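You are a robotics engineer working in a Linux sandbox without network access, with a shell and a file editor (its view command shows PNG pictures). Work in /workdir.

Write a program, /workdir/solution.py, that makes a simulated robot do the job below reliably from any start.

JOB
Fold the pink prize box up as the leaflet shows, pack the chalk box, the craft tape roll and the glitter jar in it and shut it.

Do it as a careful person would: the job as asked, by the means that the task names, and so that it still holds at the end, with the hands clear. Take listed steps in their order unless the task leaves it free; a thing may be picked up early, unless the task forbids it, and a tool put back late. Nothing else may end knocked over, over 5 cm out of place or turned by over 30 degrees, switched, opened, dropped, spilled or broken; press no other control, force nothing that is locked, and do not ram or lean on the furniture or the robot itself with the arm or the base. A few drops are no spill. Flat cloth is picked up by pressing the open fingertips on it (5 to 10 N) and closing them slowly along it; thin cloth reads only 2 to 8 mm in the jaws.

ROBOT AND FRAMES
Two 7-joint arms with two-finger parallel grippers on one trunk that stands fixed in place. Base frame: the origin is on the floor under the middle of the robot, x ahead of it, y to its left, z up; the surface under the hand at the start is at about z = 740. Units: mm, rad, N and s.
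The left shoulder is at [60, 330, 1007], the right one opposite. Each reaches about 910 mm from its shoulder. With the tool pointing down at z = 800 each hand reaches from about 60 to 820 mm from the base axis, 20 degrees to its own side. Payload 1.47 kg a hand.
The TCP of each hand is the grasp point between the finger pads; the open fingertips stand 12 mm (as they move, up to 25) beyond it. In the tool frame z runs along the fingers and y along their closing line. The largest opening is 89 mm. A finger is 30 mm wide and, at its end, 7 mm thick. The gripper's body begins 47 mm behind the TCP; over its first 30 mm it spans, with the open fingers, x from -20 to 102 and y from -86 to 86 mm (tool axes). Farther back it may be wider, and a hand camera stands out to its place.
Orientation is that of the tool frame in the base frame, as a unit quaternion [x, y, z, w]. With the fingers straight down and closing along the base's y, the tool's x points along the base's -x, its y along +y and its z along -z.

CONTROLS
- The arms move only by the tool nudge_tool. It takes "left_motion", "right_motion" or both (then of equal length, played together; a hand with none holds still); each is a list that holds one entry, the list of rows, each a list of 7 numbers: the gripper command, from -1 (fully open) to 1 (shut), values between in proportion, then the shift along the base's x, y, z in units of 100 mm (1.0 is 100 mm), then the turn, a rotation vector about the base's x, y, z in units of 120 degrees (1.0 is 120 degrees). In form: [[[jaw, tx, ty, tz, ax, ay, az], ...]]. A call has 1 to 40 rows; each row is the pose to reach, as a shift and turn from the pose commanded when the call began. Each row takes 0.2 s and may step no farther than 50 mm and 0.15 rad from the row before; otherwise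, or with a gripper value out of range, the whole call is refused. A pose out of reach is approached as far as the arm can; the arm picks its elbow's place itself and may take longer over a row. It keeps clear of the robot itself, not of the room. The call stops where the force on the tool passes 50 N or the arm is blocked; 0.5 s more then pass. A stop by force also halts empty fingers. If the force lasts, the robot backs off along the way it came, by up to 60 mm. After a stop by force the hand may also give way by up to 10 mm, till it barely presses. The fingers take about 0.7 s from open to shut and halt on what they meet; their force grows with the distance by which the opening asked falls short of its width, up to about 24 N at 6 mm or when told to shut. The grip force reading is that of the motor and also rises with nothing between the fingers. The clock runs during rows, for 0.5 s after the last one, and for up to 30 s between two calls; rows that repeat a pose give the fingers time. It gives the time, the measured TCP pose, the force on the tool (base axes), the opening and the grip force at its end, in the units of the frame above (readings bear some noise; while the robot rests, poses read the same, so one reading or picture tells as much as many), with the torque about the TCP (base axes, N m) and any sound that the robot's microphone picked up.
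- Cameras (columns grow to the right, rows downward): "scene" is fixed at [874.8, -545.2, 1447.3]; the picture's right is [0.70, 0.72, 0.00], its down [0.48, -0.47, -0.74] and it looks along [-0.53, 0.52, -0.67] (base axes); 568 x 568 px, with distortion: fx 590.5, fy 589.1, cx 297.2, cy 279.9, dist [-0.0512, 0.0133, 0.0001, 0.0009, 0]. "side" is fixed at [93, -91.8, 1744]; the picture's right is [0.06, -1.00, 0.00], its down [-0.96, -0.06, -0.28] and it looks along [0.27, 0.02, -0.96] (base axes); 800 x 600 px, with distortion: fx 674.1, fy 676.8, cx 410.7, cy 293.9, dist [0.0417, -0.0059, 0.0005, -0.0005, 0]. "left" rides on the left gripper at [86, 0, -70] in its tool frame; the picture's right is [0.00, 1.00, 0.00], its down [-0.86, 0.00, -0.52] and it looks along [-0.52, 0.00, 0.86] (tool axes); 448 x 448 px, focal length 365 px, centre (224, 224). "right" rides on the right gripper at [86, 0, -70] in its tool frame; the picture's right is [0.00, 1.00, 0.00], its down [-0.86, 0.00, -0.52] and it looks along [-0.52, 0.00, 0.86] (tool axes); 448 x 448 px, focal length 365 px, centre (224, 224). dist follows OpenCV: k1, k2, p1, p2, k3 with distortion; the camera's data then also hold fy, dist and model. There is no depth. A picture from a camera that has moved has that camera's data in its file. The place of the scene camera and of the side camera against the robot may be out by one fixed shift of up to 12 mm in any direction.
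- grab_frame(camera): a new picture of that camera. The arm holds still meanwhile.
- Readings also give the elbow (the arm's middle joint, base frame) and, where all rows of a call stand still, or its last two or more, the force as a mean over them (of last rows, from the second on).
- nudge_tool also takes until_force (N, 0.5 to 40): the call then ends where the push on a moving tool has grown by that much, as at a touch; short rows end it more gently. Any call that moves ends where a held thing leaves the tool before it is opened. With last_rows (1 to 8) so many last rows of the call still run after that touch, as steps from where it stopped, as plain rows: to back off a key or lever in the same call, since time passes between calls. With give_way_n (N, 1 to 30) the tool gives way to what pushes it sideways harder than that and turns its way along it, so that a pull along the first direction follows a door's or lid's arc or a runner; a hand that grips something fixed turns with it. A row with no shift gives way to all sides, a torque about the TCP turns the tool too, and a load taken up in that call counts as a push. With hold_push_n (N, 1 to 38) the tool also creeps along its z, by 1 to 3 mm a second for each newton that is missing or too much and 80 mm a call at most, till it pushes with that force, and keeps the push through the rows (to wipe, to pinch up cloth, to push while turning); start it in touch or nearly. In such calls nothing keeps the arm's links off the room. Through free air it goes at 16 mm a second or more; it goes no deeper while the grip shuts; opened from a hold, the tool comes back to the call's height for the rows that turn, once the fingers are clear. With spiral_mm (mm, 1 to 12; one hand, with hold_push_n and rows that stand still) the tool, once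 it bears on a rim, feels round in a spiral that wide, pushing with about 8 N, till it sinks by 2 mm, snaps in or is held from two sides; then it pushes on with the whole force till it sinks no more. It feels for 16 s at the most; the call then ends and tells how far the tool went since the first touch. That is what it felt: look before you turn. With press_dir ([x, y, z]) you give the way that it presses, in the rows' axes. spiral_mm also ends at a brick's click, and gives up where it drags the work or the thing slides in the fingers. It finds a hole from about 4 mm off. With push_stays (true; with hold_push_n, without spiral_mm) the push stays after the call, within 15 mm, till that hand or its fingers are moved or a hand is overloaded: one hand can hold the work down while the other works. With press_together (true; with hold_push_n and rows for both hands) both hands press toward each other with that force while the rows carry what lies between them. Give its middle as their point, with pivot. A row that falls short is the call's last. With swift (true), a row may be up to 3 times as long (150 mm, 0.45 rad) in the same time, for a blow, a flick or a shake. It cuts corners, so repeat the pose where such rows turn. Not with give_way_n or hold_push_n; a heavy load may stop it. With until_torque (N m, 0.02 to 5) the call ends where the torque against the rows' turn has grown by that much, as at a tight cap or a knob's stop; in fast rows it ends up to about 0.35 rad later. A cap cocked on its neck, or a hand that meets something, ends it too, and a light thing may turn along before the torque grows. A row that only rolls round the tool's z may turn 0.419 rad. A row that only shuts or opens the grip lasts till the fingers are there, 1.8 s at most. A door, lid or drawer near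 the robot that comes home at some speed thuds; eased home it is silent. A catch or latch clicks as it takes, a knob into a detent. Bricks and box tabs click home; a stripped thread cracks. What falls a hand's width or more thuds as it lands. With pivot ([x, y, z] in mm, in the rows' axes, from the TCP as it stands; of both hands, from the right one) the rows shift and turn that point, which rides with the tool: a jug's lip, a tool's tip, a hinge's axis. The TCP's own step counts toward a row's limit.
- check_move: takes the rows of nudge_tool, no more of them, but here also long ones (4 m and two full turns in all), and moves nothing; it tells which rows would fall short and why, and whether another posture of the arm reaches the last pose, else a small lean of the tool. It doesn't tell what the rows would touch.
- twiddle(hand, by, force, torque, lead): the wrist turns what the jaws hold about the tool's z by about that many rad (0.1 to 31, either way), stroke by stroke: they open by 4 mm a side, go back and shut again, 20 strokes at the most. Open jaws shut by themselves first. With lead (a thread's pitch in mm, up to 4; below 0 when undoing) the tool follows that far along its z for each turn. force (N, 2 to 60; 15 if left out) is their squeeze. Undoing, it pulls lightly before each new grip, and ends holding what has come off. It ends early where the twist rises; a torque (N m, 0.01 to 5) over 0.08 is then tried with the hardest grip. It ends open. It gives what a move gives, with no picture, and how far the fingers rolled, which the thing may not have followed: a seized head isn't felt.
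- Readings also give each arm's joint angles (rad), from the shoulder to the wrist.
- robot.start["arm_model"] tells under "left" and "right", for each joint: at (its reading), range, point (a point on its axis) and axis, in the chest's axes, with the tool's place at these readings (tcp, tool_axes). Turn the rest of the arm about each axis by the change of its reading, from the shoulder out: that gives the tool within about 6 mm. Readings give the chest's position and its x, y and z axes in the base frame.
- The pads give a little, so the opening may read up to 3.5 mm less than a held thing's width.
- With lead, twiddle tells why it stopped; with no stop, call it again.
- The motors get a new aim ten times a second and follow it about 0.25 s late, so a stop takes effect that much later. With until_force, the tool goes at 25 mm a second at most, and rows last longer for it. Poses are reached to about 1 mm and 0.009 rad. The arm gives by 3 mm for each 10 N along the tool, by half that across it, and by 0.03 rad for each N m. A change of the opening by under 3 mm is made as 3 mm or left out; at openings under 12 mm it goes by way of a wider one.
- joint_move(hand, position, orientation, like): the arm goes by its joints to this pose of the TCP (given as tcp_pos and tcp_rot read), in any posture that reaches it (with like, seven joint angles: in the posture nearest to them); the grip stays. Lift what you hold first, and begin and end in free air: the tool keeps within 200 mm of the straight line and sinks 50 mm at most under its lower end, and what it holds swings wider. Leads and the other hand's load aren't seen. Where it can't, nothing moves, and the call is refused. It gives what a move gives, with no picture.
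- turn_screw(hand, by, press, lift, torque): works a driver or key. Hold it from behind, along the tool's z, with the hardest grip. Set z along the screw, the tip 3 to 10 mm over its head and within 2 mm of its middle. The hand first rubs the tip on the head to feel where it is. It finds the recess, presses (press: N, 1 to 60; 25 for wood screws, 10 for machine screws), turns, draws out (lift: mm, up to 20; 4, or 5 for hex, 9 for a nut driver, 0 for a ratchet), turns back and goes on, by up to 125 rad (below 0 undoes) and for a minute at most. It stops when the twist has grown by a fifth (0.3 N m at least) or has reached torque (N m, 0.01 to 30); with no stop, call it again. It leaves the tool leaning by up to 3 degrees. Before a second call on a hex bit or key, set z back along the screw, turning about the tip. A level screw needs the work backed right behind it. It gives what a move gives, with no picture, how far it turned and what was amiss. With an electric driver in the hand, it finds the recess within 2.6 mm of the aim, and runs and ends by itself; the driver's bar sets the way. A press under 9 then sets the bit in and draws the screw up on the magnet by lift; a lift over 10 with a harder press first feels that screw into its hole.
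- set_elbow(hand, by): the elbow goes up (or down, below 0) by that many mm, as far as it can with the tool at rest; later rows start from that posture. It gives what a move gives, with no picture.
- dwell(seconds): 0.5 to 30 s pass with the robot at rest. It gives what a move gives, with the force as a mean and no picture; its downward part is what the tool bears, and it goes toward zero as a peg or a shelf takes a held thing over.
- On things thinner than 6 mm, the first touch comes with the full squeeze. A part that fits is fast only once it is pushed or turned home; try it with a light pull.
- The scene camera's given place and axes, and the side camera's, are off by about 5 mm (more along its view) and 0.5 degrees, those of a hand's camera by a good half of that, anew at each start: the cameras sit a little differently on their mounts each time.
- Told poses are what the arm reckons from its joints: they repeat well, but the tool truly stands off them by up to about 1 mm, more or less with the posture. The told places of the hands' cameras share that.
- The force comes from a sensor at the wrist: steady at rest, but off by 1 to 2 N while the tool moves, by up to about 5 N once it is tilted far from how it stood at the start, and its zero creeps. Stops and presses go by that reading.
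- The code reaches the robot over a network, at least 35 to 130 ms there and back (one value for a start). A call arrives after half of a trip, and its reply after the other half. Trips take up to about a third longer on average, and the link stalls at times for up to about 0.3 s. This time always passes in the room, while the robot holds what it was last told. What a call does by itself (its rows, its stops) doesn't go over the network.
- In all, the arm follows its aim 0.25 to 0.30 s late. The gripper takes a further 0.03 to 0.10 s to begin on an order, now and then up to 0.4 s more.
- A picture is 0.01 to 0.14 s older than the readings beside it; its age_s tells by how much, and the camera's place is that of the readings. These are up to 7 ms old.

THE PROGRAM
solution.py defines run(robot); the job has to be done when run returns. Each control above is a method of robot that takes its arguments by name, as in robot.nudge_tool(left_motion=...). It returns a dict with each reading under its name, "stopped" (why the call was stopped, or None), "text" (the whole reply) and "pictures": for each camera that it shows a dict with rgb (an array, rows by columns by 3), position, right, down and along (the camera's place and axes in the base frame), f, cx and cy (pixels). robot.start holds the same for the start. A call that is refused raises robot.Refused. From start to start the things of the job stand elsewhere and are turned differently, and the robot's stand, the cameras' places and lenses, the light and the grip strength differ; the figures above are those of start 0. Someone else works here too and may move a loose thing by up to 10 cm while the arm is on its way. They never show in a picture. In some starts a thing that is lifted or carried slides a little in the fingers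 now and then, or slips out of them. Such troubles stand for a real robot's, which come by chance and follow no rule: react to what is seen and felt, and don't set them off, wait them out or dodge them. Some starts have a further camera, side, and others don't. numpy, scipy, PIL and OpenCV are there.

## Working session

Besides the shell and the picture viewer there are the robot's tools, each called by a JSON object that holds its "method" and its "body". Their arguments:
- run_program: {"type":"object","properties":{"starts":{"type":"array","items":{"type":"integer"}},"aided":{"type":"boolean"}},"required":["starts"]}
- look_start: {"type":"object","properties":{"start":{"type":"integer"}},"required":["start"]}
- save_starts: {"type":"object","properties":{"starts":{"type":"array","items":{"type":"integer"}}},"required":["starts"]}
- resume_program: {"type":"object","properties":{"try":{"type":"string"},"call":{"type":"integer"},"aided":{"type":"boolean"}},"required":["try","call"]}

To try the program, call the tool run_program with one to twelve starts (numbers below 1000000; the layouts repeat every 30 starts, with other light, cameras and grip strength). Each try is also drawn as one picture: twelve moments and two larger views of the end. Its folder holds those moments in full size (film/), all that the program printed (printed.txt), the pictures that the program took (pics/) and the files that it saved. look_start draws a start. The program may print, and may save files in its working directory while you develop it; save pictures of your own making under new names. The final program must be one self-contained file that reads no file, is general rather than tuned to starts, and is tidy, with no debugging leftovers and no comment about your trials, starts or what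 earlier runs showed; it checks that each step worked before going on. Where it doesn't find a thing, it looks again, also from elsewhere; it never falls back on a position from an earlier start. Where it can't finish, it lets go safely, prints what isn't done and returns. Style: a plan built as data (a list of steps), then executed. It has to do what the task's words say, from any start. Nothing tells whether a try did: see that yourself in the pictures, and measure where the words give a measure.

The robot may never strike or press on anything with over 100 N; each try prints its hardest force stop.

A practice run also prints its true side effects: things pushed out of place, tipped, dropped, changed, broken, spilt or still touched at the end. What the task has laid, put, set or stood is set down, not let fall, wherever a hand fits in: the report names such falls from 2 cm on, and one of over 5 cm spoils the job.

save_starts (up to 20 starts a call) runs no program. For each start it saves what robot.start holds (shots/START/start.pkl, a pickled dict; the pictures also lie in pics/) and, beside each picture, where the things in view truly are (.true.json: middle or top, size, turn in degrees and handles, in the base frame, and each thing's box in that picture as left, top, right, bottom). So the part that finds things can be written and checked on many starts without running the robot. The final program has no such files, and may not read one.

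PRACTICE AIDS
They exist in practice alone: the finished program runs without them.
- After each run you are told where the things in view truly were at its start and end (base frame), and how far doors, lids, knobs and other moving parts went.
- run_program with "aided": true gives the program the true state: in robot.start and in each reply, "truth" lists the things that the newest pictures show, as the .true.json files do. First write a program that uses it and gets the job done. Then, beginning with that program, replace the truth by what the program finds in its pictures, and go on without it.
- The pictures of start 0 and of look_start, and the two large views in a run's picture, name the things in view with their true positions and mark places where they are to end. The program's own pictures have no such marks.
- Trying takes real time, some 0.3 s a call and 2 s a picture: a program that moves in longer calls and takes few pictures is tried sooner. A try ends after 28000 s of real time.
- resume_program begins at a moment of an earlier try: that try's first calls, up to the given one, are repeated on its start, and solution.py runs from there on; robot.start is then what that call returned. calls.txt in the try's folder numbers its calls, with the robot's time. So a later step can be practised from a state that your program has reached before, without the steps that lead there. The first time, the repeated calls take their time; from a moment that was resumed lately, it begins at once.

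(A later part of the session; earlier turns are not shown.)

{"method": "run_program", "body": {"starts": [18,10,9], "aided": true}}

```text
start 18: the program ran to its end; ended at 85 s after 66 calls; force stops 0; side effects: none; picture: runs/036_start18/film.png
truly, at the start (base frame, mm): pink prize box middle [391.0, -80.0, 749.0], turned 179.0 degrees; chalk box middle [485.0, 241.0, 758.0], turned 56.0 degrees; pink prize box inside top [391.0, -81.0, 751.0], turned 179.0 degrees; craft tape roll middle [256.0, 92.0, 758.0], turned 66.0 degrees; glitter jar middle [336.0, 148.0, 760.0], turned -19.0 degrees; pink prize box left side middle [502.0, -81.0, 749.0], turned to 0.0 degrees (shut 90.0, open 0.0); pink prize box left back ear middle [501.0, -176.0, 749.0], turned to 0.0 degrees (shut 90.0, open 0.0); pink prize box back wall middle [390.0, -175.0, 749.0], turned to -0.0 degrees (shut 90.0, open 0.0); project board middle [391.0, -91.0, 744.0], turned -91.0 degrees; pink prize box front wall middle [392.0, 16.0, 749.0], turned to -0.0 degrees (shut 90.0, open 0.0); pink prize box left front ear middle [503.0, 17.0, 749.0], turned to -0.0 degrees (shut 90.0, open 0.0); pink prize box left lid wing middle [490.0, -270.0, 749.0], turned to 0.0 degrees (shut 90.0, open 0.0); pink prize box lid middle [389.0, -266.0, 749.0], turned to 0.0 degrees (shut 90.0, open 0.0); pink prize box right side middle [281.0, -78.0, 749.0], turned to 0.0 degrees (shut 90.0, open 0.0); pink prize box wall top middle [393.0, 44.0, 749.0], turned to -0.0 degrees (shut 90.0, open 0.0); pink prize box right back ear middle [280.0, -174.0, 749.0], turned to 0.0 degrees (shut 90.0, open 0.0)
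truly, at the end (base frame, mm): pink prize box middle [391.0, -80.0, 749.0], turned 179.0 degrees; chalk box middle [485.0, 241.0, 758.0], turned 56.0 degrees; pink prize box inside top [391.0, -81.0, 751.0], turned 179.0 degrees; craft tape roll middle [256.0, 92.0, 758.0], turned 66.0 degrees; glitter jar middle [336.0, 148.0, 760.0], turned -19.0 degrees; pink prize box lid flap middle [389.0, -352.0, 749.0], turned to -0.0 degrees (shut 90.0, open 0.0); pink prize box inner wall middle [393.0, 71.0, 750.0], turned to -0.0 degrees (shut 90.0, open 0.0); pink prize box wall top middle [393.0, 44.0, 750.0], turned to -0.0 degrees (shut 90.0, open 0.0); pink prize box lid middle [389.0, -266.0, 749.0], turned to -0.0 degrees (shut 90.0, open 0.0); pink prize box front wall middle [392.0, 16.0, 749.0], turned to 0.0 degrees (shut 90.0, open 0.0); pink prize box left lid wing middle [490.0, -270.0, 749.0], turned to 0.0 degrees (shut 90.0, open 0.0); pink prize box right lid wing middle [289.0, -268.0, 749.0], turned to 0.0 degrees (shut 90.0, open 0.0); pink prize box right front ear middle [282.0, 19.0, 749.0], turned to 0.0 degrees (shut 90.0, open 0.0); pink prize box left front ear middle [503.0, 17.0, 749.0], turned to 0.0 degrees (shut 90.0, open 0.0); pink prize box back wall middle [390.0, -175.0, 749.0], turned to 0.0 degrees (shut 90.0, open 0.0); pink prize box left back ear middle [501.0, -176.0, 749.0], turned to 0.0 degrees (shut 90.0, open 0.0)
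truly, parts that move: pink prize box left side turns from 90 (shut) to 0 (open) degrees: 0 at the start, 0 to 0 on the way, 0 at the end; pink prize box left back ear turns from 90 (shut) to 0 (open) degrees: 0 at the start, 0 to 0 on the way, 0 at the end; pink prize box back wall turns from 90 (shut) to 0 (open) degrees: -0 at the start, -0 to -0 on the way, 0 at the end; pink prize box front wall turns from 90 (shut) to 0 (open) degrees: -0 at the start, -0 to -0 on the way, 0 at the end; pink prize box left front ear turns from 90 (shut) to 0 (open) degrees: -0 at the start, -0 to -0 on the way, 0 at the end; pink prize box left lid wing turns from 90 (shut) to 0 (open) degrees: 0 at the start, 0 to 0 on the way, 0 at the end; pink prize box lid turns from 90 (shut) to 0 (open) degrees: 0 at the start, 0 to 0 on the way, -0 at the end; pink prize box right side turns from 90 (shut) to 0 (open) degrees: 0 at the start, 0 to 0 on the way, 0 at the end
Not done: find the blank; fold the near side up; fold the far side up; fold the far back ear in; fold the near back ear in; fold the far front ear in; fold the near front ear in; fold the front wall up; roll the inner wall over and lock it; bring the tray within reach of both hands; fold the back wall up; fold the near wing in; fold the far wing in; fold the flap in; set the box on its floor; pack the chalk box; pack the craft tape roll; pack the glitter jar; shut the lid

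start 10: the program ran to its end; ended at 410 s after 214 calls; force stops 0; side effects: none; picture: runs/036_start10/film.png
truly, at the start (base frame, mm): pink prize box middle [468.0, -257.0, 749.0], turned 176.0 degrees; chalk box middle [307.0, -60.0, 758.0], turned -148.0 degrees; pink prize box inside top [468.0, -259.0, 751.0], turned 176.0 degrees; craft tape roll middle [534.0, 40.0, 758.0], turned -40.0 degrees; glitter jar middle [323.0, 34.0, 760.0], turned -166.0 degrees; pink prize box back wall middle [462.0, -353.0, 749.0], turned to -0.0 degrees (shut 90.0, open 0.0); pink prize box right back ear middle [352.0, -345.0, 749.0], turned to 0.0 degrees (shut 90.0, open 0.0); project board middle [460.0, -255.0, 744.0], turned -90.0 degrees; pink prize box right side middle [358.0, -250.0, 749.0], turned to 0.0 degrees (shut 90.0, open 0.0); pink prize box lid middle [456.0, -443.0, 749.0], turned to 0.0 degrees (shut 90.0, open 0.0); pink prize box right lid wing middle [356.0, -439.0, 749.0], turned to 0.0 degrees (shut 90.0, open 0.0); pink prize box left back ear middle [572.0, -359.0, 749.0], turned to 0.0 degrees (shut 90.0, open 0.0); pink prize box left side middle [579.0, -264.0, 749.0], turned to 0.0 degrees (shut 90.0, open 0.0); pink prize box front wall middle [475.0, -162.0, 749.0], turned to -0.0 degrees (shut 90.0, open 0.0); pink prize box right front ear middle [364.0, -153.0, 749.0], turned to -0.0 degrees (shut 90.0, open 0.0); pink prize box left lid wing middle [556.0, -453.0, 749.0], turned to 0.0 degrees (shut 90.0, open 0.0)
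truly, at the end (base frame, mm): pink prize box middle [481.0, -269.0, 750.0], turned 177.0 degrees; chalk box middle [310.0, -63.0, 758.0], turned -148.0 degrees; pink prize box inside top [481.0, -270.0, 751.0], turned 177.0 degrees; craft tape roll middle [537.0, 37.0, 758.0], turned -40.0 degrees; glitter jar middle [326.0, 31.0, 760.0], turned -167.0 degrees; pink prize box lid flap middle [467.0, -541.0, 750.0], turned to 0.0 degrees (shut 90.0, open 0.0); pink prize box inner wall middle [489.0, -119.0, 749.0], turned to 0.1 degrees (shut 90.0, open 0.0); pink prize box wall top middle [488.0, -146.0, 750.0], turned to -0.0 degrees (shut 90.0, open 0.0); pink prize box front wall middle [486.0, -173.0, 750.0], turned to -0.1 degrees (shut 90.0, open 0.0); pink prize box lid middle [472.0, -455.0, 750.0], turned to 0.0 degrees (shut 90.0, open 0.0); pink prize box left front ear middle [544.0, -202.0, 776.0], turned to 86.7 degrees (shut 90.0, open 0.0); pink prize box right front ear middle [382.0, -171.0, 773.0], turned to -34.7 degrees (shut 90.0, open 0.0); pink prize box right lid wing middle [371.0, -452.0, 750.0], turned to 0.1 degrees (shut 90.0, open 0.0); pink prize box left lid wing middle [571.0, -463.0, 750.0], turned to 0.1 degrees (shut 90.0, open 0.0); project board middle [462.0, -258.0, 744.0], turned -90.0 degrees; pink prize box right side middle [394.0, -264.0, 774.0], turned to 87.6 degrees (shut 90.0, open 0.0)
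truly, parts that move: pink prize box back wall turns from 90 (shut) to 0 (open) degrees: -0 at the start, -0.1 to -0 on the way, -0 at the end; pink prize box right back ear turns from 90 (shut) to 0 (open) degrees: 0 at the start, -70.4 to 151.4 on the way, 90.2 at the end; pink prize box right side turns from 90 (shut) to 0 (open) degrees: 0 at the start, 0 to 158.7 on the way, 87.6 at the end; pink prize box lid turns from 90 (shut) to 0 (open) degrees: 0 at the start, 0 to 0.1 on the way, 0 at the end; pink prize box right lid wing turns from 90 (shut) to 0 (open) degrees: 0 at the start, 0 to 0.1 on the way, 0.1 at the end; pink prize box left back ear turns from 90 (shut) to 0 (open) degrees: 0 at the start, -37.1 to 150.2 on the way, 88.9 at the end; pink prize box left side turns from 90 (shut) to 0 (open) degrees: 0 at the start, 0 to 148.9 on the way, 85 at the end; pink prize box front wall turns from 90 (shut) to 0 (open) degrees: -0 at the start, -0.1 to 0.3 on the way, -0.1 at the end
find the blank: the left hand cannot get there
fold the near side up: the box does not look as it should
fold the near front ear in: the left hand cannot get there
fold the near front ear in: the left hand cannot get there
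fold the near front ear in: the left hand cannot get there
Not done: fold the near front ear in; fold the front wall up; roll the inner wall over and lock it; bring the tray within reach of both hands; fold the back wall up; fold the near wing in; fold the far wing in; fold the flap in; set the box on its floor; pack the chalk box; pack the craft tape roll; pack the glitter jar; shut the lid

start 9: the program ran to its end; ended at 94 s after 68 calls; force stops 0; side effects: none; picture: runs/036_start9/film.png
truly, at the start (base frame, mm): pink prize box middle [439.0, -172.0, 749.0], turned 179.0 degrees; chalk box middle [515.0, 191.0, 758.0], turned -95.0 degrees; pink prize box inside top [439.0, -174.0, 751.0], turned 179.0 degrees; craft tape roll middle [399.0, 220.0, 758.0], turned 90.0 degrees; glitter jar middle [327.0, 74.0, 760.0], turned 84.0 degrees; project board middle [456.0, -138.0, 744.0], turned -90.0 degrees; pink prize box front wall middle [440.0, -76.0, 749.0], turned to -0.0 degrees (shut 90.0, open 0.0); pink prize box wall top middle [440.0, -49.0, 749.0], turned to -0.0 degrees (shut 90.0, open 0.0); pink prize box right side middle [329.0, -171.0, 749.0], turned to 0.0 degrees (shut 90.0, open 0.0); pink prize box left side middle [550.0, -173.0, 749.0], turned to 0.0 degrees (shut 90.0, open 0.0); pink prize box back wall middle [438.0, -268.0, 749.0], turned to -0.0 degrees (shut 90.0, open 0.0); pink prize box inner wall middle [441.0, -22.0, 749.0], turned to 0.0 degrees (shut 90.0, open 0.0); pink prize box right front ear middle [330.0, -73.0, 749.0], turned to -0.0 degrees (shut 90.0, open 0.0); pink prize box left front ear middle [551.0, -75.0, 749.0], turned to -0.0 degrees (shut 90.0, open 0.0); pink prize box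 right back ear middle [328.0, -266.0, 749.0], turned to 0.0 degrees (shut 90.0, open 0.0); pink prize box left back ear middle [549.0, -268.0, 749.0], turned to 0.0 degrees (shut 90.0, open 0.0)
truly, at the end (base frame, mm): pink prize box middle [439.0, -172.0, 749.0], turned 179.0 degrees; chalk box middle [515.0, 191.0, 758.0], turned -95.0 degrees; pink prize box inside top [439.0, -174.0, 751.0], turned 179.0 degrees; craft tape roll middle [399.0, 220.0, 758.0], turned 90.0 degrees; glitter jar middle [327.0, 74.0, 760.0], turned 84.0 degrees; pink prize box lid flap middle [437.0, -444.0, 749.0], turned to -0.0 degrees (shut 90.0, open 0.0); pink prize box inner wall middle [441.0, -22.0, 750.0], turned to -0.0 degrees (shut 90.0, open 0.0); pink prize box wall top middle [440.0, -49.0, 750.0], turned to -0.0 degrees (shut 90.0, open 0.0); pink prize box lid middle [437.0, -358.0, 749.0], turned to -0.0 degrees (shut 90.0, open 0.0); pink prize box front wall middle [440.0, -76.0, 749.0], turned to 0.0 degrees (shut 90.0, open 0.0); pink prize box right lid wing middle [337.0, -360.0, 749.0], turned to 0.0 degrees (shut 90.0, open 0.0); pink prize box left lid wing middle [538.0, -362.0, 749.0], turned to 0.0 degrees (shut 90.0, open 0.0); pink prize box right front ear middle [330.0, -73.0, 749.0], turned to 0.0 degrees (shut 90.0, open 0.0); pink prize box left front ear middle [551.0, -75.0, 749.0], turned to 0.0 degrees (shut 90.0, open 0.0); project board middle [456.0, -138.0, 744.0], turned -90.0 degrees; pink prize box back wall middle [438.0, -268.0, 749.0], turned to 0.0 degrees (shut 90.0, open 0.0)
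truly, parts that move: pink prize box front wall turns from 90 (shut) to 0 (open) degrees: -0 at the start, -0 to -0 on the way, 0 at the end; pink prize box wall top turns from 90 (shut) to 0 (open) degrees: -0 at the start, -0 to -0 on the way, -0 at the end; pink prize box right side turns from 90 (shut) to 0 (open) degrees: 0 at the start, 0 to 0 on the way, 0 at the end; pink prize box left side turns from 90 (shut) to 0 (open) degrees: 0 at the start, 0 to 0 on the way, 0 at the end; pink prize box back wall turns from 90 (shut) to 0 (open) degrees: -0 at the start, -0 to -0 on the way, 0 at the end; pink prize box inner wall turns from 90 (shut) to 0 (open) degrees: 0 at the start, 0 to 0 on the way, -0 at the end; pink prize box right front ear turns from 90 (shut) to 0 (open) degrees: -0 at the start, -0 to -0 on the way, 0 at the end; pink prize box left front ear turns from 90 (shut) to 0 (open) degrees: -0 at the start, -0 to -0 on the way, 0 at the end
find the blank: the left hand cannot get there
find the blank: the left hand cannot get there
Not done: find the blank; fold the near side up; fold the far side up; fold the far back ear in; fold the near back ear in; fold the far front ear in; fold the near front ear in; fold the front wall up; roll the inner wall over and lock it; bring the tray within reach of both hands; fold the back wall up; fold the near wing in; fold the far wing in; fold the flap in; set the box on its floor; pack the chalk box; pack the craft tape roll; pack the glitter jar; shut the lid
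```

```bash
cd /workdir; ls runs | tail -8; ls runs/036_start18 | head -40; wc -l dev/src/*.py
```

```text
031_start1
032_start1
033_start1
034_start1
035_start1
036_start10
036_start18
036_start9
at_00.pkl
calls.txt
film
film.png
log.txt
pics
printed.txt
solution.py
v_001_scene.pkl
v_002_right.pkl
v_003_left.pkl
v_004_side.pkl
v_006_left.pkl
v_007_right.pkl
v_009_left.pkl
v_010_right.pkl
v_012_left.pkl
v_013_right.pkl
v_015_left.pkl
v_016_right.pkl
v_020_left.pkl
v_022_scene.pkl
v_023_right.pkl
v_024_left.pkl
v_025_side.pkl
v_027_left.pkl
v_028_right.pkl
v_030_left.pkl
v_031_right.pkl
v_033_left.pkl
v_034_right.pkl
v_036_left.pkl
v_037_right.pkl
v_041_left.pkl
v_043_scene.pkl
v_044_right.pkl
v_045_left.pkl
v_046_side.pkl
v_048_left.pkl
v_049_right.pkl
  172 dev/src/1_model.py
  276 dev/src/2_vision.py
  148 dev/src/3_arms.py
  113 dev/src/4_job.py
  293 dev/src/5_fold.py
  205 dev/src/6_lid.py
  100 dev/src/7_pack.py
   55 dev/src/8_plan.py
  112 dev/src/spy.py
   37 dev/src/truth.py
 1511 total
```

```bash
cd /workdir; cat dev/src/1_model.py dev/src/2_vision.py
```

```text
"""Fold the pink prize box, pack the chalk box, the tape roll and the glitter jar, and shut it.

Lengths are in mm and angles in degrees. Most places are given in the box frame: its origin is under
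the middle of the box's floor, u runs across the blank away from the robot, v runs from the lid toward
the front wall and h is the height over the board. Azimuths turn from u toward v.
"""
from collections import namedtuple

import cv2
import numpy as np
from scipy.spatial.transform import Rotation

NEAR, FAR = -1, 1
BACK, FRONT = -1, 1
TABLE_Z = 740.0
BOARD = 8.0
CARD = 3.0


class Trouble(Exception):
    """An attempt at a step cannot go on."""


def sind(angle):
    return np.sin(np.radians(angle))


def cosd(angle):
    return np.cos(np.radians(angle))


def heading(azimuth):
    return np.array([cosd(azimuth), sind(azimuth), 0.0])


def wrap(angle, period=360):
    return (angle + period / 2) % period - period / 2


def turn_matrix(axis, angle):
    x, y, z = axis
    cross = np.array([[0, -z, y], [z, 0, -x], [-y, x, 0]])
    return np.eye(3) + sind(angle) * cross + (1 - cosd(angle)) * cross @ cross


# ---------------------------------------------------------------------------------------------------
# The blank: convex panels as they lie flat, each hinged to its parent.

Panel = namedtuple('Panel', 'parent hinge outward outline level', defaults=[CARD / 2])


def side_name(side):
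    return 'near side' if side == NEAR else 'far side'


def ear_name(side, end):
    return f"{'near' if side == NEAR else 'far'} {'back' if end == BACK else 'front'} ear"


def wing_name(side):
    return 'near wing' if side == NEAR else 'far wing'


def blank_panels():
    def strip(v0, v1, half0, half1):
        return [(-half0, v0), (half0, v0), (half1, v1), (-half1, v1)]

    panels = {
        'floor': Panel(None, (0, -71.2), 90, strip(-72, 72, 86.5, 86.5), 0.7),
        'front': Panel('floor', (0, 71.2), 90, strip(72, 120, 86.8, 86.8), 0.7),
        'rim': Panel('front', (0, 120), 90, strip(120, 126, 82.7, 82.7)),
        'inner': Panel('rim', (0, 126), 90, strip(126, 169.8, 82.7, 80.2)),
        'back': Panel(None, (0, -71.2), -90, strip(-72, -120, 85.7, 85.7), 0.7),
        'lid': Panel('back', (0, -120), -90, strip(-120, -252.5, 81.5, 81.5)),
        'flap': Panel('lid', (0, -252.5), -90, strip(-252.5, -290.5, 76.6, 65.1)),
    }
    wall = [(86.5, -68), (133.4, -68), (133.4, 68), (86.5, 68)]
    wing = [(81.5, -125), (91.5, -128), (102, -137.6), (112.3, -152.3), (120.8, -167.7), (120.8, -230), (81.5, -244)]
    tab = [(30, 169.8), (63, 169.8), (62, 174.1), (31, 174.1)]
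    slot = [(29.1, 62.7), (64.9, 62.7), (64.9, 66.8), (29.1, 66.8)]
    for side in (NEAR, FAR):
        def mirrored(outline, end=FRONT):
            return [(side * u, end * v) for u, v in outline]

        panels[side_name(side)] = Panel('floor', (side * 86.5, 0), 90 - 90 * side, mirrored(wall))
        panels[wing_name(side)] = Panel('lid', (side * 81.5, 0), 90 - 90 * side, mirrored(wing))
        panels[f'tab {side}'] = Panel('inner', (0, 169.8), 90, mirrored(tab))
        panels[f'slot {side}'] = Panel('floor', (0, 0), 90, mirrored(slot))
        for end, tip in ((BACK, 123.5), (FRONT, 127.2)):
            ear = [(88.9, 68.5), (131.4, 68.5), (131.4, tip - 18), (121.4, tip), (88.9, tip)]
            panels[ear_name(side, end)] = Panel(side_name(side), (0, end * 68.5), end * 90, mirrored(ear, end))
    return panels


PANELS = blank_panels()
PLACE = ('x', 'y', 'z', 'yaw')


def panel_frames(state):
    """Turn and shift that carry each flat panel to where it is; state holds PLACE and the fold angles."""
    frames = {None: (turn_matrix((0, 0, 1), state['yaw']), np.array([state['x'], state['y'], state['z']]))}
    for name, panel in PANELS.items():
        fold = turn_matrix(heading(panel.outward - 90), state[name])
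        hinge = np.array([*panel.hinge, panel.level])
        turn, shift = frames[panel.parent]
        frames[name] = turn @ fold, shift + turn @ (hinge - fold @ hinge)
    return frames


def carried_by(name):
    """The panel and all that hang on it."""
    return [name] + [n for child, panel in PANELS.items() if panel.parent == name for n in carried_by(child)]


CLEAR, PINK, CUT, HIDDEN = range(4)
MOST_FACES = 9
Shape = namedtuple('Shape', 'normals offsets kinds points tangents')


def panel_shape(name):
    """The faces of a flat panel, and points with their tangents along its cut and creased edges."""
    panel = PANELS[name]
    creases = [panel] + [p for p in PANELS.values() if p.parent == name]
    outline = np.array([(*corner, 0.0) for corner in panel.outline])
    hole = name.startswith('slot')
    faces = [((0, 0, 1), CARD + 0.01 * hole, CUT if hole else PINK), ((0, 0, -1), -0.01 * hole, PINK)]
    points, tangents = [], []
    for a, b in zip(outline, np.roll(outline, -1, axis=0)):
        length = np.linalg.norm(b - a)
        tangent = (b - a) / length
        normal = np.cross(tangent, (0, 0, 1))
        normal *= np.sign(normal @ (a - outline.mean(axis=0)))
        creased = any(abs((np.array([a, b]) - (*p.hinge, 0)) @ heading(p.outward)).max() < 1 for p in creases)
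        grown = 0.2 * CARD if creased else 0
        faces.append((normal, normal @ a + grown, PINK if creased else CUT))
        count = max(1, int(length // 6))
        for share in (np.arange(count) + 0.5) / count:
            for height in (0, CARD)[hole:]:
                points.append(a + share * (b - a) + grown * normal + (0, 0, height))
                tangents.append(tangent)
    faces += [faces[0]] * (MOST_FACES - len(faces))
    return Shape(*(np.array(column) for column in (*zip(*faces), points, tangents)))


SHAPES = {name: panel_shape(name) for name in PANELS}


def hand_solids(position, turn, width):
    """Roomy boxes round the fingers, body and camera of a hand, as (normals, offsets, kinds)."""
    half = width / 2
    boxes = [((-19, half - 3, -35), (19, half + 17, 29)), ((-19, -half - 17, -35), (19, 3 - half, 29)),
             ((-16, -half - 45, -65), (16, half + 45, -15)), ((-42, -58, -300), (42, 58, -44)),
             ((66, -20, -100), (106, 20, -50)), ((-60, -20, -120), (0, 20, -68))]
    normals = np.vstack([turn.T, -turn.T, [turn[:, 0]] * (MOST_FACES - 6)])
    return [(normals, np.r_[high, np.negative(low), [high[0]] * (MOST_FACES - 6)] + normals @ position,
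             np.full(MOST_FACES, HIDDEN)) for low, high in boxes]


def cast(solids, origin, rays):
    """What each ray meets first among convex solids, and how far off."""
    kind, reach = np.full(len(rays), CLEAR), np.full(len(rays), np.inf)
    for normals, offsets, kinds in solids:
        slope = rays @ normals.T
        slope[slope == 0] = 1e-12
        crossing = (offsets - normals @ origin) / slope
        entering = np.where(slope < 0, crossing, -np.inf)
        enter, leave = entering.max(axis=1), np.where(slope > 0, crossing, np.inf).min(axis=1)
        hit = (enter > 0) & (enter < leave) & (enter < reach)
        kind[hit], reach[hit] = kinds[entering[hit].argmax(axis=1)], enter[hit]
    return kind, reach


# ---------------------------------------------------------------------------------------------------
# Seeing the blank: the model's edges between pink and anything else are fitted to the pictures.

Edges = namedtuple('Edges', 'panel points normals')


def white_gains(rgb):
    """Channel gains that make the bulk of what is not pink grey."""
    colour = cv2.GaussianBlur(rgb.astype(np.float32), (0, 0), 2)[::4, ::4].reshape(-1, 3)
    colour = colour[(colour.min(axis=1) > 20) & (colour.max(axis=1) < 245)]
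    tint = np.log(colour[:, [0, 2]] / colour[:, [1]])
    tint = tint[abs(tint @ (1, 0.7)) < 0.2]
    red, blue = np.exp(-np.median(tint, axis=0)) if len(tint) > 100 else (1, 1)
    return np.array([red, 1, blue], np.float32)


def sample(image, pixels):
    """Values of an image at pixel places of any shape; NaN off the picture."""
    x, y = pixels[..., 0] - 0.5, pixels[..., 1] - 0.5
    inside = (x >= 0) & (y >= 0) & (x < image.shape[1] - 1) & (y < image.shape[0] - 1)
    x, y = np.where(inside, x, 0), np.where(inside, y, 0)
    i, j = y.astype(int), x.astype(int)
    upper = image[i, j] + (x - j) * (image[i, j + 1] - image[i, j])
    lower = image[i + 1, j] + (x - j) * (image[i + 1, j + 1] - image[i + 1, j])
    return np.where(inside, upper + (y - i) * (lower - upper), np.nan)


class View:
    """A picture with its camera. The mount error is a shift and a turn in the camera's own axes."""

    def __init__(self, camera, picture, gains, mount, hands):
        self.camera, self.hands = camera, hands
        self.told_position = np.array(picture['position'], float)
        self.told_axes = Rotation.from_matrix([picture['right'], picture['down'], picture['along']]).as_matrix()
        self.focal = np.array([picture['f'], picture.get('fy', picture['f'])])
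        self.centre = np.array([picture['cx'], picture['cy']])
        self.bulge = picture.get('dist', (0, 0))[:2]
        self.size = np.array(picture['rgb'].shape[1::-1])
        self.colour = cv2.GaussianBlur(picture['rgb'].astype(np.float32) * gains, (0, 0), 0.7)
        red, green, blue = self.colour.transpose(2, 0, 1)
        self.pinkness = red - green + 0.7 * (blue - green)
        share = self.pinkness / (self.colour.mean(axis=2) + 25)
        self.pink = np.clip((share - 0.05) / 0.12, 0, 1) * (blue - red < 0.3 * green)
        self.aim(mount)

    def aim(self, mount):
        self.position = self.told_position + mount[:3] @ self.told_axes
        self.axes = Rotation.from_rotvec(mount[3:], degrees=True).as_matrix() @ self.told_axes

    def project(self, points):
        local = (points - self.position) @ self.axes.T
        flat = local[..., :2] / np.maximum(local[..., 2:], 1e-3)
        square = np.minimum((flat ** 2).sum(axis=-1, keepdims=True), 2)
        return self.centre + self.focal * flat * (1 + self.bulge[0] * square + self.bulge[1] * square ** 2)

    def rays(self, pixels):
        flat = (pixels - self.centre) / self.focal
        square = np.minimum((flat ** 2).sum(axis=-1, keepdims=True), 2)
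        flat = flat / (1 + self.bulge[0] * square + self.bulge[1] * square ** 2)
        rays = np.concatenate([flat, np.ones_like(square)], axis=-1) @ self.axes
        return rays / np.linalg.norm(rays, axis=-1, keepdims=True)

    def on_plane(self, pixels, z):
        rays = self.rays(np.asarray(pixels, float))
        return self.position + rays * (z - self.position[2]) / np.minimum(rays[..., 2:], -1e-3)


NAMES = list(PANELS)


def placed(edges, frames):
    turns, shifts = (np.array([frames[name][k] for name in NAMES])[edges.panel] for k in (0, 1))
    return np.einsum('nij,nj->ni', turns, edges.points) + shifts


def expected_edges(view, state, names=NAMES, margin=-5):
    """Where pink should end in this view; the normals point out of the pink, in the picture."""
    frames = panel_frames(state)
    solids = list(view.hands)
    for name, shape in SHAPES.items():
        normals = shape.normals @ frames[name][0].T
        solids.append((normals, shape.offsets + normals @ frames[name][1], shape.kinds))
    panel = np.concatenate([np.full(len(SHAPES[name].points), NAMES.index(name)) for name in names])
    points = np.vstack([SHAPES[name].points for name in names])
    tangents = np.vstack([SHAPES[name].tangents for name in names])
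    world = placed(Edges(panel, points, None), frames)
    pixels = view.project(world)
    along = view.project(placed(Edges(panel, points + tangents, None), frames)) - pixels
    keep = ((pixels > -margin) & (pixels < view.size + margin)).all(axis=1) & (np.hypot(*along.T) > 0.2)
    panel, points, world, pixels, along = (a[keep] for a in (panel, points, world, pixels, along))
    normals = along[:, ::-1] * (1, -1) / np.hypot(*along.T)[:, None]
    probes = pixels + np.array([-2.2, -0.3, 0.3, 2.2])[:, None, None] * normals
    kind, reach = (a.reshape(4, -1) for a in cast(solids, view.position, view.rays(probes).reshape(-1, 3)))
    pink = kind == PINK
    keep = (pink[0] == pink[1]) & (pink[1] != pink[2]) & (pink[2] == pink[3]) & (kind != HIDDEN).all(axis=0)
    keep &= abs(reach[1:3].min(axis=0) - np.linalg.norm(world - view.position, axis=1)) < 5
    return Edges(panel[keep], points[keep], (normals * np.where(pink[1], 1, -1)[:, None])[keep])


def match_edges(view, pixels, normals, span):
    """Distance along each normal to the likeliest place where pink ends; NaN where there is none."""
    steps = np.arange(-span - 2, span + 2.1, 0.5)
    places = pixels[:, None] + steps[:, None] * normals[:, None]
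    level, pink = sample(view.pinkness, places), sample(view.pink, places)
    drop = np.nan_to_num(level[:, 2:-6] - level[:, 6:-2])
    real = (level[:, 8:] < 0.6 * level[:, :-8]) & (pink[:, :-8] > 0.4)
    real[:, 1:-1] &= (drop[:, 1:-1] >= drop[:, :-2]) & (drop[:, 1:-1] >= drop[:, 2:])
    real[:, [0, -1]] = False
    merit = np.where(real, drop, 0) * np.exp(-(steps[4:-4] / span) ** 2)
    best, rows = np.clip(merit.argmax(axis=1), 1, merit.shape[1] - 2), np.arange(len(pixels))
    before, peak, after = (drop[rows, best + k] for k in (-1, 0, 1))
    fine = 0.25 * (after - before) / np.maximum(2 * peak - before - after, 1e-6)
    return np.where(merit[rows, best] > 0, steps[4:-4][best] + fine, np.nan)


def support(view, state, names=NAMES, slack=2.0):
    """How many of the expected edge points are seen, and how many are expected."""
    edges = expected_edges(view, state, names)
    offsets = match_edges(view, view.project(placed(edges, panel_frames(state))), edges.normals, slack + 1)
    return float(np.nansum(np.exp(-(offsets / slack) ** 4))), len(offsets)


def agreement(views, state, names=NAMES):
    seen, expected = np.sum([support(view, state, names) for view in views], axis=0)
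    return seen / max(expected, 6)


def refine(views, state, spread, spans, names=NAMES, mounts=None):
    """Fit the entries of state named in spread (their prior spreads), and the cameras' mounts if given."""
    keys, cameras = list(spread), list(mounts or {})
    prior = np.array([state[key] for key in keys] + [0.0] * 6 * len(cameras))
    scale = np.array([spread[key] for key in keys] + [3, 3, 3, 0.4, 0.4, 0.4] * len(cameras))
    values = np.concatenate([prior[:len(keys)], *(mounts[camera] for camera in cameras)])

    def unpack(vector):
        for k, camera in enumerate(cameras):
            mounts[camera] = vector[len(keys) + 6 * k:][:6].copy()
        for view in views:
            if view.camera in cameras:
                view.aim(mounts[view.camera])
        return {**state, **dict(zip(keys, vector))}

    def across(vector):
        frames = panel_frames(unpack(vector))
        return np.concatenate([(view.project(placed(e, frames)) * e.normals).sum(axis=1)
                               for view, e in zip(views, edges)])

    for span in spans:
        now = unpack(values)
        edges = [expected_edges(view, now, names) for view in views]
        miss = np.concatenate([match_edges(view, view.project(placed(e, panel_frames(now))), e.normals, span)
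                               for view, e in zip(views, edges)])
        found = np.isfinite(miss)
        start = across(values)
        slopes = np.array([across(values + 0.01 * unit) - start for unit in np.eye(len(values))]).T[found] / 0.01
        step = np.zeros(len(values))
        for tolerance in span * np.array([2, 1, 0.5, 0.35, 0.25, 0.25]):
            weight = 1 / (1 + ((miss[found] - slopes @ step) / tolerance) ** 2) ** 2 / (1 + span / 2)
            step = np.linalg.solve((slopes.T * weight) @ slopes + np.diag(scale ** -2.0),
                                   (slopes.T * weight) @ miss[found] + (prior - values) / scale ** 2)
        values = values + step
    return unpack(values)


def credit(views, state, names, slack=2.0):
    """Edge points that are seen count for a state, those that are missing against it."""
    seen, expected = np.sum([support(view, state, names, slack) for view in views], axis=0)
    return seen - 0.35 * expected


def sweep_angle(views, state, name, low, high):
    """The fold angle of one panel that the pictures bear out best."""
    angles = np.arange(low, high + 1, 1.5 if name in ('back', 'lid', 'floor') else 2.5)
    return float(max(angles, key=lambda angle: credit(views, {**state, name: angle}, carried_by(name), 3.0)))


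def search(views, state, reach, turns, pitch, names=NAMES):
    """Try the blank, folded as it is, on a grid of places round where it was; give the best."""
    shifts = np.arange(-reach, reach + 1, pitch)
    grid = np.array([(x, y, 0) for x in shifts for y in shifts], float)
    centre = np.array([state['x'], state['y'], state['z']])
    merit = np.zeros((len(turns), len(grid)))
    for view in views:
        distance = np.linalg.norm(centre - view.position)
        edges = expected_edges(view, state, names, margin=int(reach * view.focal[0] / distance))
        edges = Edges(*(column[::1 + len(edges.panel) // 200] for column in edges))
        gap = 1.5 + 0.7 * pitch * view.focal[0] / distance
        pink = cv2.GaussianBlur(view.pink, (0, 0), gap / 2)
        for k, turn in enumerate(turns):
            pixels = view.project(placed(edges, panel_frames({**state, 'yaw': state['yaw'] + turn})) + grid[:, None])
            inner, outer = (sample(pink, pixels + sign * gap * edges.normals) for sign in (-1, 1))
            merit[k] += np.nansum(inner - outer - 0.15, axis=1)
    k, cell = np.unravel_index(merit.argmax(), merit.shape)
    return {**state, 'x': state['x'] + grid[cell, 0], 'y': state['y'] + grid[cell, 1], 'yaw': state['yaw'] + turns[k]}


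def track(views, state, play, guess, reach):
    """Update the state from the views: first its place, then the unknown angles, then all together.

    guess gives a value or a range for some angles; play the spread of those that may have changed a little."""
    ranges = {name: value for name, value in guess.items() if isinstance(value, tuple)}
    state = {**state, **{name: value for name, value in guess.items() if name not in ranges}}
    moved = {name for key in ranges for name in carried_by(key)}
    trusted = [name for name in NAMES if name not in moved]
    spread = {'x': 3, 'y': 3, 'yaw': 1, **{name: value for name, value in play.items() if name not in guess}}
    far = reach > 40
    elsewhere = search(views, state, reach, np.arange(-20, 21, 4) if far else (-2, 0, 2), 8 if far else 4, trusted)
    state, elsewhere = (refine(views, start, spread, (8, 5, 3), trusted) for start in (state, elsewhere))
    if credit(views, elsewhere, trusted) > 1.1 * max(0, credit(views, state, trusted)) + 6:
        state = elsewhere
    for name, (low, high) in ranges.items():
        state[name] = sweep_angle(views, state, name, low, high)
    return refine(views, state, {**spread, **dict.fromkeys(ranges, 6)}, (4, 3, 3))


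# ---------------------------------------------------------------------------------------------------
# Seeing the items: the outline of each patch of the item's colour is fitted with the item's shape.

Item = namedtuple('Item', 'name length width height round squeeze tint faint strong berth')
Sighting = namedtuple('Sighting', 'centre yaw misfit')

CHALK = Item('chalk box', 62, 36, 20, False, 3, lambda r, g, b: np.minimum(r, g) - b, 0.19, 0.45, (0, -2, 90))
TAPE = Item('craft tape roll', 42, 42, 20, True, 4.5, lambda r, g, b: np.minimum(g, b) - r, 0.18, 0.25, (-47, -2, 0))
JAR = Item('glitter jar', 34, 34, 24, True, 3, lambda r, g, b: np.minimum(r, b - 0.15 * r) - g, 0.06, 0.15, (48, -2, 0))
ITEMS = (CHALK, TAPE, JAR)
COMPASS = np.array([heading(azimuth)[:2] for azimuth in range(0, 360, 10)])


def footprint(item, centre, yaw):
    """Points round the foot of an item."""
    if item.round:
        return centre + np.array([heading(azimuth) for azimuth in range(0, 360, 12)]) * item.width / 2
    return centre + np.array([a * item.length / 2 * heading(yaw) + b * item.width / 2 * heading(yaw + 90)
                              for a, b in ((1, 1), (-1, 1), (-1, -1), (1, -1))])


def fit_item(view, item, outline, z):
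    """The place on the level z at which the item's silhouette is most like this outline.

    Glare may have taken a corner off the outline, so large misses count for little."""
    extent = (outline @ COMPASS.T).max(axis=0)
    ground = view.on_plane(outline, z + item.height / 2)
    (x, y), (long, short), angle = cv2.minAreaRect(ground[:, :2].astype(np.float32))

    def misses(guess):
        foot = footprint(item, np.array([guess[0], guess[1], z]), guess[2])
        corners = view.project(np.vstack([foot, foot + (0, 0, item.height)]))
        return (corners @ COMPASS.T).max(axis=0) - extent

    guess = np.array([x, y, angle + (90 if long < short else 0)])
    grain = np.linalg.norm(ground.mean(axis=0) - view.position) / view.focal[0]
    for tolerance in (4, 3, 2, 1.5, 1, 1, 1, 1):
        miss = misses(guess)
        slopes = np.array([misses(guess + 0.3 * unit) - miss for unit in np.eye(3)]).T / 0.3
        weighed = slopes.T / (1 + (miss * grain / tolerance) ** 2)
        guess -= np.linalg.solve(weighed @ slopes + np.diag([0.1, 0.1, 0.1 + 1e6 * item.round]), weighed @ miss)
    misfit = np.percentile(abs(misses(guess)), 75) * grain
    return Sighting(np.array([guess[0], guess[1], z]), wrap(guess[2], 180), misfit)


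def find_item(view, item, z):
    """The best sighting of an item that is wholly in the picture, or None."""
    share = item.tint(*view.colour.transpose(2, 0, 1)) / (view.colour.max(axis=2) + 20)
    mask = cv2.morphologyEx((share > item.faint).astype(np.uint8), cv2.MORPH_CLOSE, np.ones((3, 3), np.uint8))
    count, patches = cv2.connectedComponents(mask)
    vivid = np.bincount(patches[share > item.strong], minlength=count) > 25
    mask = (vivid[patches] & (patches > 0)).astype(np.uint8)
    sightings = []
    for contour in cv2.findContours(mask, cv2.RETR_EXTERNAL, cv2.CHAIN_APPROX_NONE)[0]:
        hull = cv2.convexHull(contour)
        outline = hull[:, 0] + 0.5
        if cv2.contourArea(hull) > 120 and outline.min() > 2 and (outline < view.size - 2).all():
            sightings.append(fit_item(view, item, outline, z))
    return min((s for s in sightings if s.misfit < 5), key=lambda s: s.misfit, default=None)
```

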